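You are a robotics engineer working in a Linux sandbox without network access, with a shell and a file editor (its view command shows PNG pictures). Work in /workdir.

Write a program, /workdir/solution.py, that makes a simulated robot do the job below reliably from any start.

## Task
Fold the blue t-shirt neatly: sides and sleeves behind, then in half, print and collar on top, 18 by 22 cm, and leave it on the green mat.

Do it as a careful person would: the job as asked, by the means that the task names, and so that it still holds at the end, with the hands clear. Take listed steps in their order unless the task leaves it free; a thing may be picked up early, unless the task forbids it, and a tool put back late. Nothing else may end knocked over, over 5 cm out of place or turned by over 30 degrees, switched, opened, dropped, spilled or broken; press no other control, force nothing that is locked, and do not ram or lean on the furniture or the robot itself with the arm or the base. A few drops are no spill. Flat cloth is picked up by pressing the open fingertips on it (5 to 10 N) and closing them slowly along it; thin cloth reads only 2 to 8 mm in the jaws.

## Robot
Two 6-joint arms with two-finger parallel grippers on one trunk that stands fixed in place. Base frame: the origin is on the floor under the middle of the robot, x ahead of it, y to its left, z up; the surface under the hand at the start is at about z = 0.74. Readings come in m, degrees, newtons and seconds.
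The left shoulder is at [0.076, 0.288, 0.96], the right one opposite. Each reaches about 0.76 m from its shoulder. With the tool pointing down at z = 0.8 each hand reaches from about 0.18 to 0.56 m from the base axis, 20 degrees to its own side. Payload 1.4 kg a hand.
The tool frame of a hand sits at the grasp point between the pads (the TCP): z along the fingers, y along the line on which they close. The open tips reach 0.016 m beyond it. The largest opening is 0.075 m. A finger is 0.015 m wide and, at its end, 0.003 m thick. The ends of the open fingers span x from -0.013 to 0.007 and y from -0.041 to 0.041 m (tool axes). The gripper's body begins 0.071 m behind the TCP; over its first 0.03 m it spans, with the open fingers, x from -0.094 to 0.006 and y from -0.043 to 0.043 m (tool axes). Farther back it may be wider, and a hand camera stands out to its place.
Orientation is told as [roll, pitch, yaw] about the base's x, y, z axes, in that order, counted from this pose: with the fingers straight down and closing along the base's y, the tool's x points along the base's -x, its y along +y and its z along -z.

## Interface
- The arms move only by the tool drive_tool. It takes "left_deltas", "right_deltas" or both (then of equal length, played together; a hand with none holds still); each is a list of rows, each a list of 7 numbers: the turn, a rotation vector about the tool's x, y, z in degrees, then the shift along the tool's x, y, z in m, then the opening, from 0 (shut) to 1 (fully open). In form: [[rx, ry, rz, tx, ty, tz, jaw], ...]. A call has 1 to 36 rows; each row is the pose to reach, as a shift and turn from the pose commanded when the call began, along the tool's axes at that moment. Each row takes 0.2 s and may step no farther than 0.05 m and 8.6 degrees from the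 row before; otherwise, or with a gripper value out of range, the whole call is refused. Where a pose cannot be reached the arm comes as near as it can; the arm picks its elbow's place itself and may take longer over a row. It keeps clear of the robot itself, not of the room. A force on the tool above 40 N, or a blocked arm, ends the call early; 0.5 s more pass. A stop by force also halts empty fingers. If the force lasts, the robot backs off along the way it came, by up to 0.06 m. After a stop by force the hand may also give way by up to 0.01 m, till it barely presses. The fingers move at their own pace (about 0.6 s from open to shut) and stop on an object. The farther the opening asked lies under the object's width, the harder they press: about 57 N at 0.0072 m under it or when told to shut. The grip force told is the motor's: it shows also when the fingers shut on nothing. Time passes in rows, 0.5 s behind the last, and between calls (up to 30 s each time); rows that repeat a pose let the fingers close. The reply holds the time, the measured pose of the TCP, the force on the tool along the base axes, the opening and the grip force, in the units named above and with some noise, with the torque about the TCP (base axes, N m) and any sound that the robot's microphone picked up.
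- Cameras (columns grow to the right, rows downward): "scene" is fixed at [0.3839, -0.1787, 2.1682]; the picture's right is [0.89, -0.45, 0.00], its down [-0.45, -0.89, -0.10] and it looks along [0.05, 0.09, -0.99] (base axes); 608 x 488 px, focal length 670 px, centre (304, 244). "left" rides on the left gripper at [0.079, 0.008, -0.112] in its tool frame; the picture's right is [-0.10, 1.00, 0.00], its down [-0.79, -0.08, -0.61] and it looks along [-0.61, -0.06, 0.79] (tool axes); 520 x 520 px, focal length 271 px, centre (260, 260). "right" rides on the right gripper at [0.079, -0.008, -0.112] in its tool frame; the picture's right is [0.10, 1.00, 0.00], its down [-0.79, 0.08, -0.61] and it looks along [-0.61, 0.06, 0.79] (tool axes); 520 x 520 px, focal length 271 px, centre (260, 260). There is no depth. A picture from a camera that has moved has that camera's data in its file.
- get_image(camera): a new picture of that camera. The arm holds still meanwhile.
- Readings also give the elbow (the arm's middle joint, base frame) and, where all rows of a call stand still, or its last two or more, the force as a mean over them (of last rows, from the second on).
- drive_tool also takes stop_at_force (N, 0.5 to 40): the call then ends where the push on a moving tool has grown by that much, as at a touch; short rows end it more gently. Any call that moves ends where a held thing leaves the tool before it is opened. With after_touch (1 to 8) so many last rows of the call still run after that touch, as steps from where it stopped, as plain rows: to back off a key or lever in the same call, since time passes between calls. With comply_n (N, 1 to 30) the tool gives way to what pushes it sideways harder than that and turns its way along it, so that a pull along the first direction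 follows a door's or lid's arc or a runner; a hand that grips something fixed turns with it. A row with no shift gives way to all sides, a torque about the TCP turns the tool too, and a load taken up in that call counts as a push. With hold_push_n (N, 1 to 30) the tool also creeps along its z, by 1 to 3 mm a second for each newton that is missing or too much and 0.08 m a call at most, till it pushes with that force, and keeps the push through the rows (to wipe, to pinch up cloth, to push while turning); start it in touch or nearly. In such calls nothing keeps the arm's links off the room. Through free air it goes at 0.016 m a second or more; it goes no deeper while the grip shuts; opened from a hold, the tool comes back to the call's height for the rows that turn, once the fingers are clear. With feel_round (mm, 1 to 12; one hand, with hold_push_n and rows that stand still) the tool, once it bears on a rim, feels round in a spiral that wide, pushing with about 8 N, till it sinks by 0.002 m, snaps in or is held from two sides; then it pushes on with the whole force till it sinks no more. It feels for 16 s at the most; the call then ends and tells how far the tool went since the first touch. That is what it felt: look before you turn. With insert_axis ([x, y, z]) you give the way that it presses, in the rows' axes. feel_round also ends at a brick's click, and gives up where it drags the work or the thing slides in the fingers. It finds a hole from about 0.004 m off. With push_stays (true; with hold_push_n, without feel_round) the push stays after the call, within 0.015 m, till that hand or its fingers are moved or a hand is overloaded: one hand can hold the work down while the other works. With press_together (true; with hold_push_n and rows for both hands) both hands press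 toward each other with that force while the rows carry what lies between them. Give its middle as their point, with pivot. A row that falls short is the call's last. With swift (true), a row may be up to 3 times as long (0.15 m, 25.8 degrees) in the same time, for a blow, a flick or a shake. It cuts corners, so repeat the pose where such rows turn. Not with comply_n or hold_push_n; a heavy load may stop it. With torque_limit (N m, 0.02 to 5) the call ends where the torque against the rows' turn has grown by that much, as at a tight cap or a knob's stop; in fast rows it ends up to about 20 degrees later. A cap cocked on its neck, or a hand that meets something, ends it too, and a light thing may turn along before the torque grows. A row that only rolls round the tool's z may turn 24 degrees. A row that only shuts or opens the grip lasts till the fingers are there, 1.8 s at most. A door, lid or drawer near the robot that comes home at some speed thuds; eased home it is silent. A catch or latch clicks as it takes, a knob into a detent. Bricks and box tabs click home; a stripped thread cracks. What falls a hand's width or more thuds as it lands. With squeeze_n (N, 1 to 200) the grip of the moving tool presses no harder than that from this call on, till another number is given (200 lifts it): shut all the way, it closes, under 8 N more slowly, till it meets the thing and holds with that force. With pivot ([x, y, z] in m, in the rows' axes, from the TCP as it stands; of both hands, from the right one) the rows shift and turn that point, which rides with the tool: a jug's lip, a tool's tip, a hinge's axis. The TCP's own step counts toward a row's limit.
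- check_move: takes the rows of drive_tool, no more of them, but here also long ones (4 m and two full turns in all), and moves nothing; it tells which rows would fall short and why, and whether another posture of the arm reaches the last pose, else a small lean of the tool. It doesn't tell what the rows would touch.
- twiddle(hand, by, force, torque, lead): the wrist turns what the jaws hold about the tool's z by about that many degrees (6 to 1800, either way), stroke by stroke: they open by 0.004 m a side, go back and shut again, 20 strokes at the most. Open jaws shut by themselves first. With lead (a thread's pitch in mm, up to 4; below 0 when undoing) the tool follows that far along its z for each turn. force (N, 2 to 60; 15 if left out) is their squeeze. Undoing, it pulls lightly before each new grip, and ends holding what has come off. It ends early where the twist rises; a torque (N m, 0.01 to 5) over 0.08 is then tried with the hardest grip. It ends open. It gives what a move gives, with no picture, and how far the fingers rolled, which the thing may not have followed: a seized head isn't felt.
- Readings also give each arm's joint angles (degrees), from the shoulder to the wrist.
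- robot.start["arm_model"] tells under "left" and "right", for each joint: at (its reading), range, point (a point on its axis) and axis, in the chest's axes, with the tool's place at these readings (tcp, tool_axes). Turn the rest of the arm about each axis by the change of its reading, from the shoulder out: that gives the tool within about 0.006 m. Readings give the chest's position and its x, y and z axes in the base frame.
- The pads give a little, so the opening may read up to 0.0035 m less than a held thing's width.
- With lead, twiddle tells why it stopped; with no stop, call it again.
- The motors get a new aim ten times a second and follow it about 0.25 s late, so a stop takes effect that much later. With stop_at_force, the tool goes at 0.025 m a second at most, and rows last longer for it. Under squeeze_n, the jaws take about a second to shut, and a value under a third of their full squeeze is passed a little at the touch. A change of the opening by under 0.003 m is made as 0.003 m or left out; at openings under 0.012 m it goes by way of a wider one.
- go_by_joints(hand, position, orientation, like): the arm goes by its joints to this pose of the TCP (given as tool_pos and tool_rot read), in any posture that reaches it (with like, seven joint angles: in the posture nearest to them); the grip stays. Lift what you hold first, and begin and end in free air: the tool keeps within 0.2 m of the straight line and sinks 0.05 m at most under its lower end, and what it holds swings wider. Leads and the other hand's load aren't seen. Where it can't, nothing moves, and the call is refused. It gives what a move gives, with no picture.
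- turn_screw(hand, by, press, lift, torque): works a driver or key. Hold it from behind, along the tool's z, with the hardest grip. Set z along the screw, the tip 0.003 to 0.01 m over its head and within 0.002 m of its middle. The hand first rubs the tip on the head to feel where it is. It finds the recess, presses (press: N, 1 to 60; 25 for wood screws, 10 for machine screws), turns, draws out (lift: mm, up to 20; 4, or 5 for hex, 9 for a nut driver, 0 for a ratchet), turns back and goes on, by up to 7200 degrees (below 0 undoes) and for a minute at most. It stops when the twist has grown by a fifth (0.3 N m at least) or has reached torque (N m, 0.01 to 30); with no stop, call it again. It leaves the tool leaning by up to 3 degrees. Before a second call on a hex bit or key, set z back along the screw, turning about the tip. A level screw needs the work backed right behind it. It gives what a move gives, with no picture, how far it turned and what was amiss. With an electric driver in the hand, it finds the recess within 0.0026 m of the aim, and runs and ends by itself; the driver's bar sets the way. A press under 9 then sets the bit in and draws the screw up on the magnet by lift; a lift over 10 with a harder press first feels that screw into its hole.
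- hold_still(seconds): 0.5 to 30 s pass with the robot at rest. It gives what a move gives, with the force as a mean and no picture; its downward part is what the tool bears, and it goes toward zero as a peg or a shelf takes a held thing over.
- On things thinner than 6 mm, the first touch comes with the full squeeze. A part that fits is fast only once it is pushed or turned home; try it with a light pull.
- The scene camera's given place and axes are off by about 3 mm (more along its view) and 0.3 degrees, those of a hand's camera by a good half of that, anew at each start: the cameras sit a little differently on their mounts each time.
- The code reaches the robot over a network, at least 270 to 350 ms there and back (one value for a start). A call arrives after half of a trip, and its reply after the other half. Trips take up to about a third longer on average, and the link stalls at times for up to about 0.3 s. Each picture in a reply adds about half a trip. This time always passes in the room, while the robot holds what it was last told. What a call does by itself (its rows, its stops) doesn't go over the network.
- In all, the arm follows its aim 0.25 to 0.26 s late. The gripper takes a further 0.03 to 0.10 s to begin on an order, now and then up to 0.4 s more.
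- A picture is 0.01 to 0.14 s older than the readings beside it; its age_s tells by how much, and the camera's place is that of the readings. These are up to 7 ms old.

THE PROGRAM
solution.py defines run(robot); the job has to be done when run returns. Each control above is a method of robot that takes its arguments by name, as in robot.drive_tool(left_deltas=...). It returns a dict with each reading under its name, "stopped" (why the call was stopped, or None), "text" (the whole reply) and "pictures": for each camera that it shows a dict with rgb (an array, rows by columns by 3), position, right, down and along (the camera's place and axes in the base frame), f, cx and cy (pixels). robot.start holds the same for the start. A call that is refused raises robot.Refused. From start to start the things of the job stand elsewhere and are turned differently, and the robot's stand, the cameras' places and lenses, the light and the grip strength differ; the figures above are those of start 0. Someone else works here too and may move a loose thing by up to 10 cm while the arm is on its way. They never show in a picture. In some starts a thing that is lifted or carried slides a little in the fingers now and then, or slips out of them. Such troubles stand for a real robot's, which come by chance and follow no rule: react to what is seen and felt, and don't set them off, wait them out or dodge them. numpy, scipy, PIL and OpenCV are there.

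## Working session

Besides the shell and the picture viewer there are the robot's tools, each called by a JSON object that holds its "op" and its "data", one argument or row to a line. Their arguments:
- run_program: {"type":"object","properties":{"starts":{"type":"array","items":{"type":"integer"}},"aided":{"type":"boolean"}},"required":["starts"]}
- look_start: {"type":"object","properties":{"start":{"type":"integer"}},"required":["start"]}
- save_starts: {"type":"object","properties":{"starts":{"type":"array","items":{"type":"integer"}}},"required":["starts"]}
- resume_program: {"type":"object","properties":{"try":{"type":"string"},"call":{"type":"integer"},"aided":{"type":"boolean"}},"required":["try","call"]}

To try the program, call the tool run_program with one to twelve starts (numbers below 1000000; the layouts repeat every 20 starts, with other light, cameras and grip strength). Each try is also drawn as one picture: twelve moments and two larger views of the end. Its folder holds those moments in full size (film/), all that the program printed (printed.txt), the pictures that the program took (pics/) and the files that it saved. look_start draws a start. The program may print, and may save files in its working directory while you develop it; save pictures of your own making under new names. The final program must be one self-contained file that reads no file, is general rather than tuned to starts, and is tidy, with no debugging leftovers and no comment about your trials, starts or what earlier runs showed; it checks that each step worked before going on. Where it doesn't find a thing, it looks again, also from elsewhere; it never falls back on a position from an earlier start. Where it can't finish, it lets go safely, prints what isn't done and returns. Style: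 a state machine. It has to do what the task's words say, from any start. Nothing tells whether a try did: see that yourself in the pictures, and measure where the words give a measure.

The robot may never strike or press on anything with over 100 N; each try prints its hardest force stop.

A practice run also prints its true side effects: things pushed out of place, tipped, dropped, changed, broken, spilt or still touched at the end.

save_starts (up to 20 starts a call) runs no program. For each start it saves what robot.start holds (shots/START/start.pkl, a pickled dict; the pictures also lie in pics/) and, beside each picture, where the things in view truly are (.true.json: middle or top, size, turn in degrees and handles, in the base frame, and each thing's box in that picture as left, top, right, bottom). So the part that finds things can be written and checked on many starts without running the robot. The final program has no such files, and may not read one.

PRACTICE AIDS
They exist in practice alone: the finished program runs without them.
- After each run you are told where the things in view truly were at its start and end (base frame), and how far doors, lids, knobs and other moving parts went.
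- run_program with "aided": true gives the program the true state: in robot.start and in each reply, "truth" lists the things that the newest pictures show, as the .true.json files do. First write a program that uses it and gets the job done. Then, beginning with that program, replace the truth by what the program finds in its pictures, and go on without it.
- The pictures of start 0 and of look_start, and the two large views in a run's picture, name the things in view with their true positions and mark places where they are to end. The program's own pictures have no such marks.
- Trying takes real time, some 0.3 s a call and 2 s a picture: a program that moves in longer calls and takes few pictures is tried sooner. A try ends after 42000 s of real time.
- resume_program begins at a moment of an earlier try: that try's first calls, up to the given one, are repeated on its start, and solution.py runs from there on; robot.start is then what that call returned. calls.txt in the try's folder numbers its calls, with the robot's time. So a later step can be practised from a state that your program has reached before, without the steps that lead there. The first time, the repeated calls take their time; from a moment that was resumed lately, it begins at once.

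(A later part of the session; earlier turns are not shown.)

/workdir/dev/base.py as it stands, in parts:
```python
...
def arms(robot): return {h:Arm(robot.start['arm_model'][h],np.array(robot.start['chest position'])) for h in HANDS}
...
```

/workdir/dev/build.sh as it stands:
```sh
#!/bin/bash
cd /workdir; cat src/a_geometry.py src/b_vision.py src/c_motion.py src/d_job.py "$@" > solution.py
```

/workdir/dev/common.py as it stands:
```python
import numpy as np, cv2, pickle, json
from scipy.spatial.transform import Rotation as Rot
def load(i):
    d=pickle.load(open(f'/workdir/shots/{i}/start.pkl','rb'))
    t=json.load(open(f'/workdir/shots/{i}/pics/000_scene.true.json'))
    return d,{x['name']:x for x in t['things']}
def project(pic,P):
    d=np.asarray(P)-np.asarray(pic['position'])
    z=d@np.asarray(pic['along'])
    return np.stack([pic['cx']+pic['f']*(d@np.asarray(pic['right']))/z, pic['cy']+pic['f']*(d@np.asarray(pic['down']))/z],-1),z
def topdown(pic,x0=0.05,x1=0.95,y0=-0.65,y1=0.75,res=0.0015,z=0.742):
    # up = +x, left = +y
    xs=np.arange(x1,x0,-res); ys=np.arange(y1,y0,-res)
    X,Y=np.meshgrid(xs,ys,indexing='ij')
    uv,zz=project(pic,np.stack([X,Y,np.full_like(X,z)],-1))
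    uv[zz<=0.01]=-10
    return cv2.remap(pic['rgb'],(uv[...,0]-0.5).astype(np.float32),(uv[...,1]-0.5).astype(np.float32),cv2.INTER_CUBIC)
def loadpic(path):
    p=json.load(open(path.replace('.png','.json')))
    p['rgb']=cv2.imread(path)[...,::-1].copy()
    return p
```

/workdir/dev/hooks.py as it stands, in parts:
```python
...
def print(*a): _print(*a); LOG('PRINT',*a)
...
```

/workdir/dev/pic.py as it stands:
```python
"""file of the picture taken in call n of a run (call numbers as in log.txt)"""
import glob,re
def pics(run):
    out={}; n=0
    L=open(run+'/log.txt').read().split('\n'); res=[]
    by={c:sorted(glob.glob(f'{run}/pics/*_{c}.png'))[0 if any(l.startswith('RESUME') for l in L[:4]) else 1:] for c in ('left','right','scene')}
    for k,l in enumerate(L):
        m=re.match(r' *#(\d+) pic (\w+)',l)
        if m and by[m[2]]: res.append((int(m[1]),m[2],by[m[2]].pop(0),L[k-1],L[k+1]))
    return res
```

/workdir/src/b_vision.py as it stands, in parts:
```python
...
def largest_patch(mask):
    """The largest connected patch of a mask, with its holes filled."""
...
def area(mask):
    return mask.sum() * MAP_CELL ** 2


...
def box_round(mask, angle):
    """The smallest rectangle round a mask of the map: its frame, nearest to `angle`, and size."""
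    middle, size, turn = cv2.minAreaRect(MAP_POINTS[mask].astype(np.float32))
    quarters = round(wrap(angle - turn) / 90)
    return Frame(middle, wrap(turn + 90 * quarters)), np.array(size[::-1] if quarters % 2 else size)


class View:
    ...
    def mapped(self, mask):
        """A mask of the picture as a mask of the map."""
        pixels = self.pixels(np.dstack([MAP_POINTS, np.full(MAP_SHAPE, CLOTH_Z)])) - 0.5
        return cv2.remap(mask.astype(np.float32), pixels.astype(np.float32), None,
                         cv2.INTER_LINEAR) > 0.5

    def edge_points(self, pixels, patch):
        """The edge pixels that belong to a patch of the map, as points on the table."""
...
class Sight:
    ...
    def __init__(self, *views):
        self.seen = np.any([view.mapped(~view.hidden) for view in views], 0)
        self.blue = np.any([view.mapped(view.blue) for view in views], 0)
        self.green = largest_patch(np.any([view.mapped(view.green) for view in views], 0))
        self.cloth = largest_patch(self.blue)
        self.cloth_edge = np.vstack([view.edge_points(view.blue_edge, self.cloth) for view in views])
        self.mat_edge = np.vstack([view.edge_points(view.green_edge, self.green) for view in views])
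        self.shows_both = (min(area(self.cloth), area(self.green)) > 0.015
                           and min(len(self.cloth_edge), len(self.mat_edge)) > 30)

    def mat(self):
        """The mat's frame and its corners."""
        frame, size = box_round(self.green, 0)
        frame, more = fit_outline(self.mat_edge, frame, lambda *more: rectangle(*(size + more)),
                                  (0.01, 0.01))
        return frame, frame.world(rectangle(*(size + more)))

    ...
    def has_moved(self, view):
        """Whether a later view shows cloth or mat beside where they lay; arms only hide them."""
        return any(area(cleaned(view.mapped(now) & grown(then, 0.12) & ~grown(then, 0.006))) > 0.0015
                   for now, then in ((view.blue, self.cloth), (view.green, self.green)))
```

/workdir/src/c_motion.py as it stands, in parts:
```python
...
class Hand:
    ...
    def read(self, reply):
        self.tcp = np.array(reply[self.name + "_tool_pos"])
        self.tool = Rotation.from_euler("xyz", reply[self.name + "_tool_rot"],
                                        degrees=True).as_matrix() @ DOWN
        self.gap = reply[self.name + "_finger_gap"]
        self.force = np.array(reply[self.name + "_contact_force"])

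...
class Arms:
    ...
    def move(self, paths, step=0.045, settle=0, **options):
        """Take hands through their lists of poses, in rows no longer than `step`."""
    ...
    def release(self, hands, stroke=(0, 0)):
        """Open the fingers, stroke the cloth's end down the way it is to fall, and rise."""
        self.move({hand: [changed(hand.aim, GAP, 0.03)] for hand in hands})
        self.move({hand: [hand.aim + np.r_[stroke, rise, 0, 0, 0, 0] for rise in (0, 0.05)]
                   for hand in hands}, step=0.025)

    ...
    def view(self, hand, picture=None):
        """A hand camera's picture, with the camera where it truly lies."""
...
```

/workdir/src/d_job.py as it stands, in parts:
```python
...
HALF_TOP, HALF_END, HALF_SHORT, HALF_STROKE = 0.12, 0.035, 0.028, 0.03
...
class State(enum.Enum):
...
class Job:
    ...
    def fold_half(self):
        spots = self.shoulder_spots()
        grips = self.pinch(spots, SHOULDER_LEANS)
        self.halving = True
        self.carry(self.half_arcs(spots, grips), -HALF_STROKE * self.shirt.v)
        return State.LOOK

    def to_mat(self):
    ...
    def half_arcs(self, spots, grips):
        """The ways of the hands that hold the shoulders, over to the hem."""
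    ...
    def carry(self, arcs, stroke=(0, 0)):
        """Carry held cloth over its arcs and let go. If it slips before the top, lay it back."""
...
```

```bash
cd /workdir && cp -r src /tmp/src_before_edit && python - <<'E'
import re
def sub(path, old, new):
    s=open(path).read(); assert s.count(old)==1,(path,old,s.count(old)); open(path,'w').write(s.replace(old,new))
V='src/b_vision.py'; J='src/d_job.py'
sub(V,'''        self.green = largest_patch(np.any([view.mapped(view.green) for view in views], 0))
        self.cloth = largest_patch(self.blue)
        self.cloth_edge = np.vstack([view.edge_points(view.blue_edge, self.cloth) for view in views])
        self.mat_edge = np.vstack([view.edge_points(view.green_edge, self.green) for view in views])
        self.shows_both = (min(area(self.cloth), area(self.green)) > 0.015
''','''        self.green = np.any([view.mapped(view.green) for view in views], 0)
        self.cloth, self.felt = largest_patch(self.blue), largest_patch(self.green)
        self.cloth_edge = np.vstack([v.edge_points(v.blue_edge, self.cloth) for v in views])
        self.mat_edge = np.vstack([v.edge_points(v.green_edge, self.felt) for v in views])
        self.shows_both = (min(area(self.cloth), area(self.felt)) > 0.015
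''')
sub(V,"box_round(self.green, 0)","box_round(self.felt, 0)")
sub(V,"(view.green, self.green)))","(view.green, self.felt)))")
sub(J,'''        self.carry(self.half_arcs(spots, grips), -HALF_STROKE * self.shirt.v)
        return State.LOOK
''','''        arcs = self.half_arcs(spots, grips)
        if self.carry({hand: poses[:-2] for hand, poses in arcs.items()}):
            self.arms.move({hand: [self.over_hem(hand, poses[-1])] for hand, poses in arcs.items()},
                           step=0.02, settle=1)
        self.arms.release(arcs, -HALF_STROKE * self.shirt.v)
        return State.LOOK
''')
E
cat dev/reloc.py | head -60; grep -n "RELEASE" runs/016_start1*/log.txt | awk 'NR%4==3' | cut -c1-260 | head -12
```

```text
"""replay the relocations of a state from a try's log and pictures"""
import sys,re,os; sys.path.insert(0,'/workdir/dev')
from pic import pics
from common import loadpic,load
import numpy as np,cv2
src=''.join(open(f'/workdir/src/{f}.py').read() for f in ('a_geometry','b_vision','c_motion','d_job')); exec(src)
class R: start=load(0)[0]
def cases(run,state):
    P={c:f for c,cam,f,_,_ in pics(run)}; job=Job(R); H={h.name[0]:h for h in job.arms.hands}; k=0; st=''; n={}
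    L=open(run+'/log.txt').read().split('\n'); cals=[eval(l.split()[2]) for l in L if l.startswith('cal')]
    for h,c in zip(job.arms.hands,cals): h.wrist_error=np.radians(c)
    for l in L:
        w=l.split()
        if not w: continue
        for m in re.finditer(r'([lr]):(\[[^]]*\])(\[[^]]*\]) F(\[[^]]*\]) g([\d.]+)',l):
            h=H[m[1]]; h.read({h.name+'_tool_pos':eval(m[2]),h.name+'_tool_rot':eval(m[3]),h.name+'_finger_gap':float(m[5]),h.name+'_contact_force':eval(m[4])})
        m=re.match(r' *#(\d+) pic (\w+)',l)
        if m: last=P.get(int(m[1])); 
        if w[0]=='LOOK':
            st=w[-1]; n={'left':0,'right':0}
            if st==state:
                job.sight=Sight(View(loadpic(last))); job.mat,job.mat_corners=job.sight.mat(); job.shirt=Frame(eval(w[1]),float(w[2])); job.creases={NEAR:eval(w[4]),FAR:eval(w[6])}
                job.outline=with_creases(job.creases) if w[12]=='None' else rectangle(*eval(w[12]))
                job.silhouette=job.shirt.local(job.sight.silhouette(job.shirt.world(job.outline)))
        if m and m[2]!='scene' and st==state and rel: yield job,H[m[2][0]],loadpic(last),np.zeros(2),-1
        if not m: rel=w[0]=='RELEASE' and eval(w[1])[0]>0.5
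        if w[0]=='seen' and st==state:
            h=H[w[1][0]]; n[w[1]]+=1; yield job,h,loadpic(last),np.array(eval(w[2])),n[w[1]]
def draw(job,h,view,spot,shifts,name,px=300,half=0.1):
    c=spot.edge; g=np.dstack(np.meshgrid(c[0]-np.linspace(-half,half,px),c[1]+np.linspace(-half,half,px))); w=job.shirt.world(g)
    uv=view.pixels(np.dstack([w,np.full((px,px),TABLE_Z+spot.layers.height)])).astype(np.float32)-0.5
    im=cv2.remap(view.rgb,uv,None,cv2.INTER_LINEAR); im=np.clip(im*(130/np.median(view.rgb))**0.6,0,255).astype(np.uint8)
    f=lambda p:np.round(np.c_[c[0]-p[:,0]+half,p[:,1]-c[1]+half]/(2*half)*px).astype(np.int32)
    for s,col in zip(shifts,((255,255,0),(255,0,0),(0,255,0))): cv2.polylines(im,[f(spot.outline+s)],True,col,1)
    for p in f(job.shirt.local(view.on_table(view.blue_edge,TABLE_Z+spot.layers.height)[0])): cv2.circle(im,tuple(map(int,np.clip(p,-9,999))),1,(255,0,255),-1)
    cv2.circle(im,tuple(map(int,f(job.shirt.local(h.measured[XY])[None])[0])),3,(255,255,255),-1)
    cv2.putText(im,name,(3,14),0,0.5,(255,255,255)); return im
if __name__=='__main__':
    T=[]
    for run in sys.argv[2:]:
        for job,h,pic,seen,n in cases(run,'FOLD_HALF'):
            if n!=int(os.environ.get('N',1)): continue
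            spot=job.shoulder_spots()[h] if n>0 else Spot(np.array([h.side*0.09,0]),0,0,job.silhouette,SHOULDER); view=job.arms.view(h,pic); view.rgb=pic['rgb']; old=job.arms.view; job.arms.view=lambda h:view
            new=job.shirt.local(job.relocate(h,job.shirt,spot).origin); job.arms.view=old
            T.append(draw(job,h,view,spot,[0,seen,new],f'{run[-3:]} {h.name[0]} {np.round(seen*1000)} {np.round(new*1000)}'))
    while len(T)%5: T.append(T[0]*0)
    cv2.imwrite(sys.argv[1],np.vstack([np.hstack(T[k:k+5]) for k in range(0,len(T),5)])[...,::-1])
runs/016_start123/log.txt:106:  RELEASE [0.271,-0.061,0.755,102.755,-2.288,28.105,0.001] [0.281,-0.057,0.76]
runs/016_start126/log.txt:66:  RELEASE [0.29,0.316,0.762,114.762,9.903,1.143,0.002] [0.355,0.011,0.757,-70.794,9.079,0.519,0.002] [0.29,0.315,0.771] [0.356,0.01,0.771]
runs/016_start126/log.txt:160:  RELEASE [0.561,-0.274,0.758,0.054,23.895,16.252,0.006] [0.57,-0.28,0.76]
runs/016_start127/log.txt:122:  RELEASE [0.62,0.081,0.778,-100.869,9.237,-32.186,0.003] [0.606,-0.058,0.783,99.315,7.767,31.404,0.002] [0.622,0.083,0.775] [0.613,-0.055,0.775]
runs/016_start129/log.txt:107:  RELEASE [0.617,0.065,0.78,-99.348,11.946,-33.438,0.002] [0.612,-0.054,0.782,101.168,11.28,33.591,0.003] [0.621,0.074,0.775] [0.622,-0.057,0.775]
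runs/016_start130/log.txt:25:  RELEASE [0.492,0.402,0.772,-71.036,-9.472,-0.901,0.002] [0.472,0.067,0.766,96.645,5.668,12.02,0.002] [0.492,0.4,0.771] [0.474,0.068,0.771]
runs/016_start130/log.txt:143:  RELEASE [0.611,-0.003,0.76,18.072,24.636,23.219,0.003] [0.61,-0.004,0.765]
runs/016_start130/log.txt:219:  RELEASE [0.528,-0.28,0.753,0.721,12.483,20.583,0.006] [0.52,-0.283,0.76]
runs/016_start132/log.txt:144:  RELEASE [0.502,-0.337,0.756,0.769,30.583,17.613,0.005] [0.493,-0.34,0.76]
runs/016_start134/log.txt:144:  RELEASE [0.507,-0.276,0.756,0.761,25.125,16.648,0.005] [0.5,-0.29,0.76]
runs/016_start135/log.txt:120:  RELEASE [0.228,-0.039,0.763,96.507,1.095,27.677,0.] [0.231,-0.038,0.768]
runs/016_start135/log.txt:189:  RELEASE [0.509,-0.265,0.757,-0.416,8.254,13.034,0.004] [0.514,-0.268,0.76]
```

```bash
cd /workdir && python - <<'E'
import glob,numpy as np
L=[]
for r in sorted(glob.glob('runs/016*')):
    for l in open(r+'/log.txt'):
        w=l.split()
        if w and w[0]=='RELEASE' and len(w)==5 and eval(w[1])[0]>0.55 and abs(eval(w[1])[5])>20:
            a=[np.array(eval(x)) for x in w[1:]]
            d=np.r_[a[2]-a[0][:3],a[3]-a[1][:3]]*1000; L.append(d); print(r[-3:],d.round())
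print(np.mean(L,0))
E
N=-1 python dev/reloc.py /tmp/r.png runs/016* && python dev/stages.py /tmp/s.png TO_MAT 1 330 5 runs/016*
```

```text
123 [ 3.  5. -1. 12.  3. -2.]
126 [  6.   4.  -3.  12.   0. -11.]
127 [ 2.  2. -3.  7.  3. -8.]
129 [ 4.  9. -5. 10. -3. -7.]
130 [ 8. -2. -8.  1.  0. -4.]
132 [-4.  7. -5.  2.  3. -6.]
134 [ 3.  7. -2.  9. -3. -6.]
135 [  6.   4.  -2.   2.   1. -10.]
138 [  6.   5.  -1.  12.   1. -14.]
139 [ 4.  6. -2. 12. -4. -6.]
[ 3.8  4.7 -3.2  7.9  0.1 -7.4]
```

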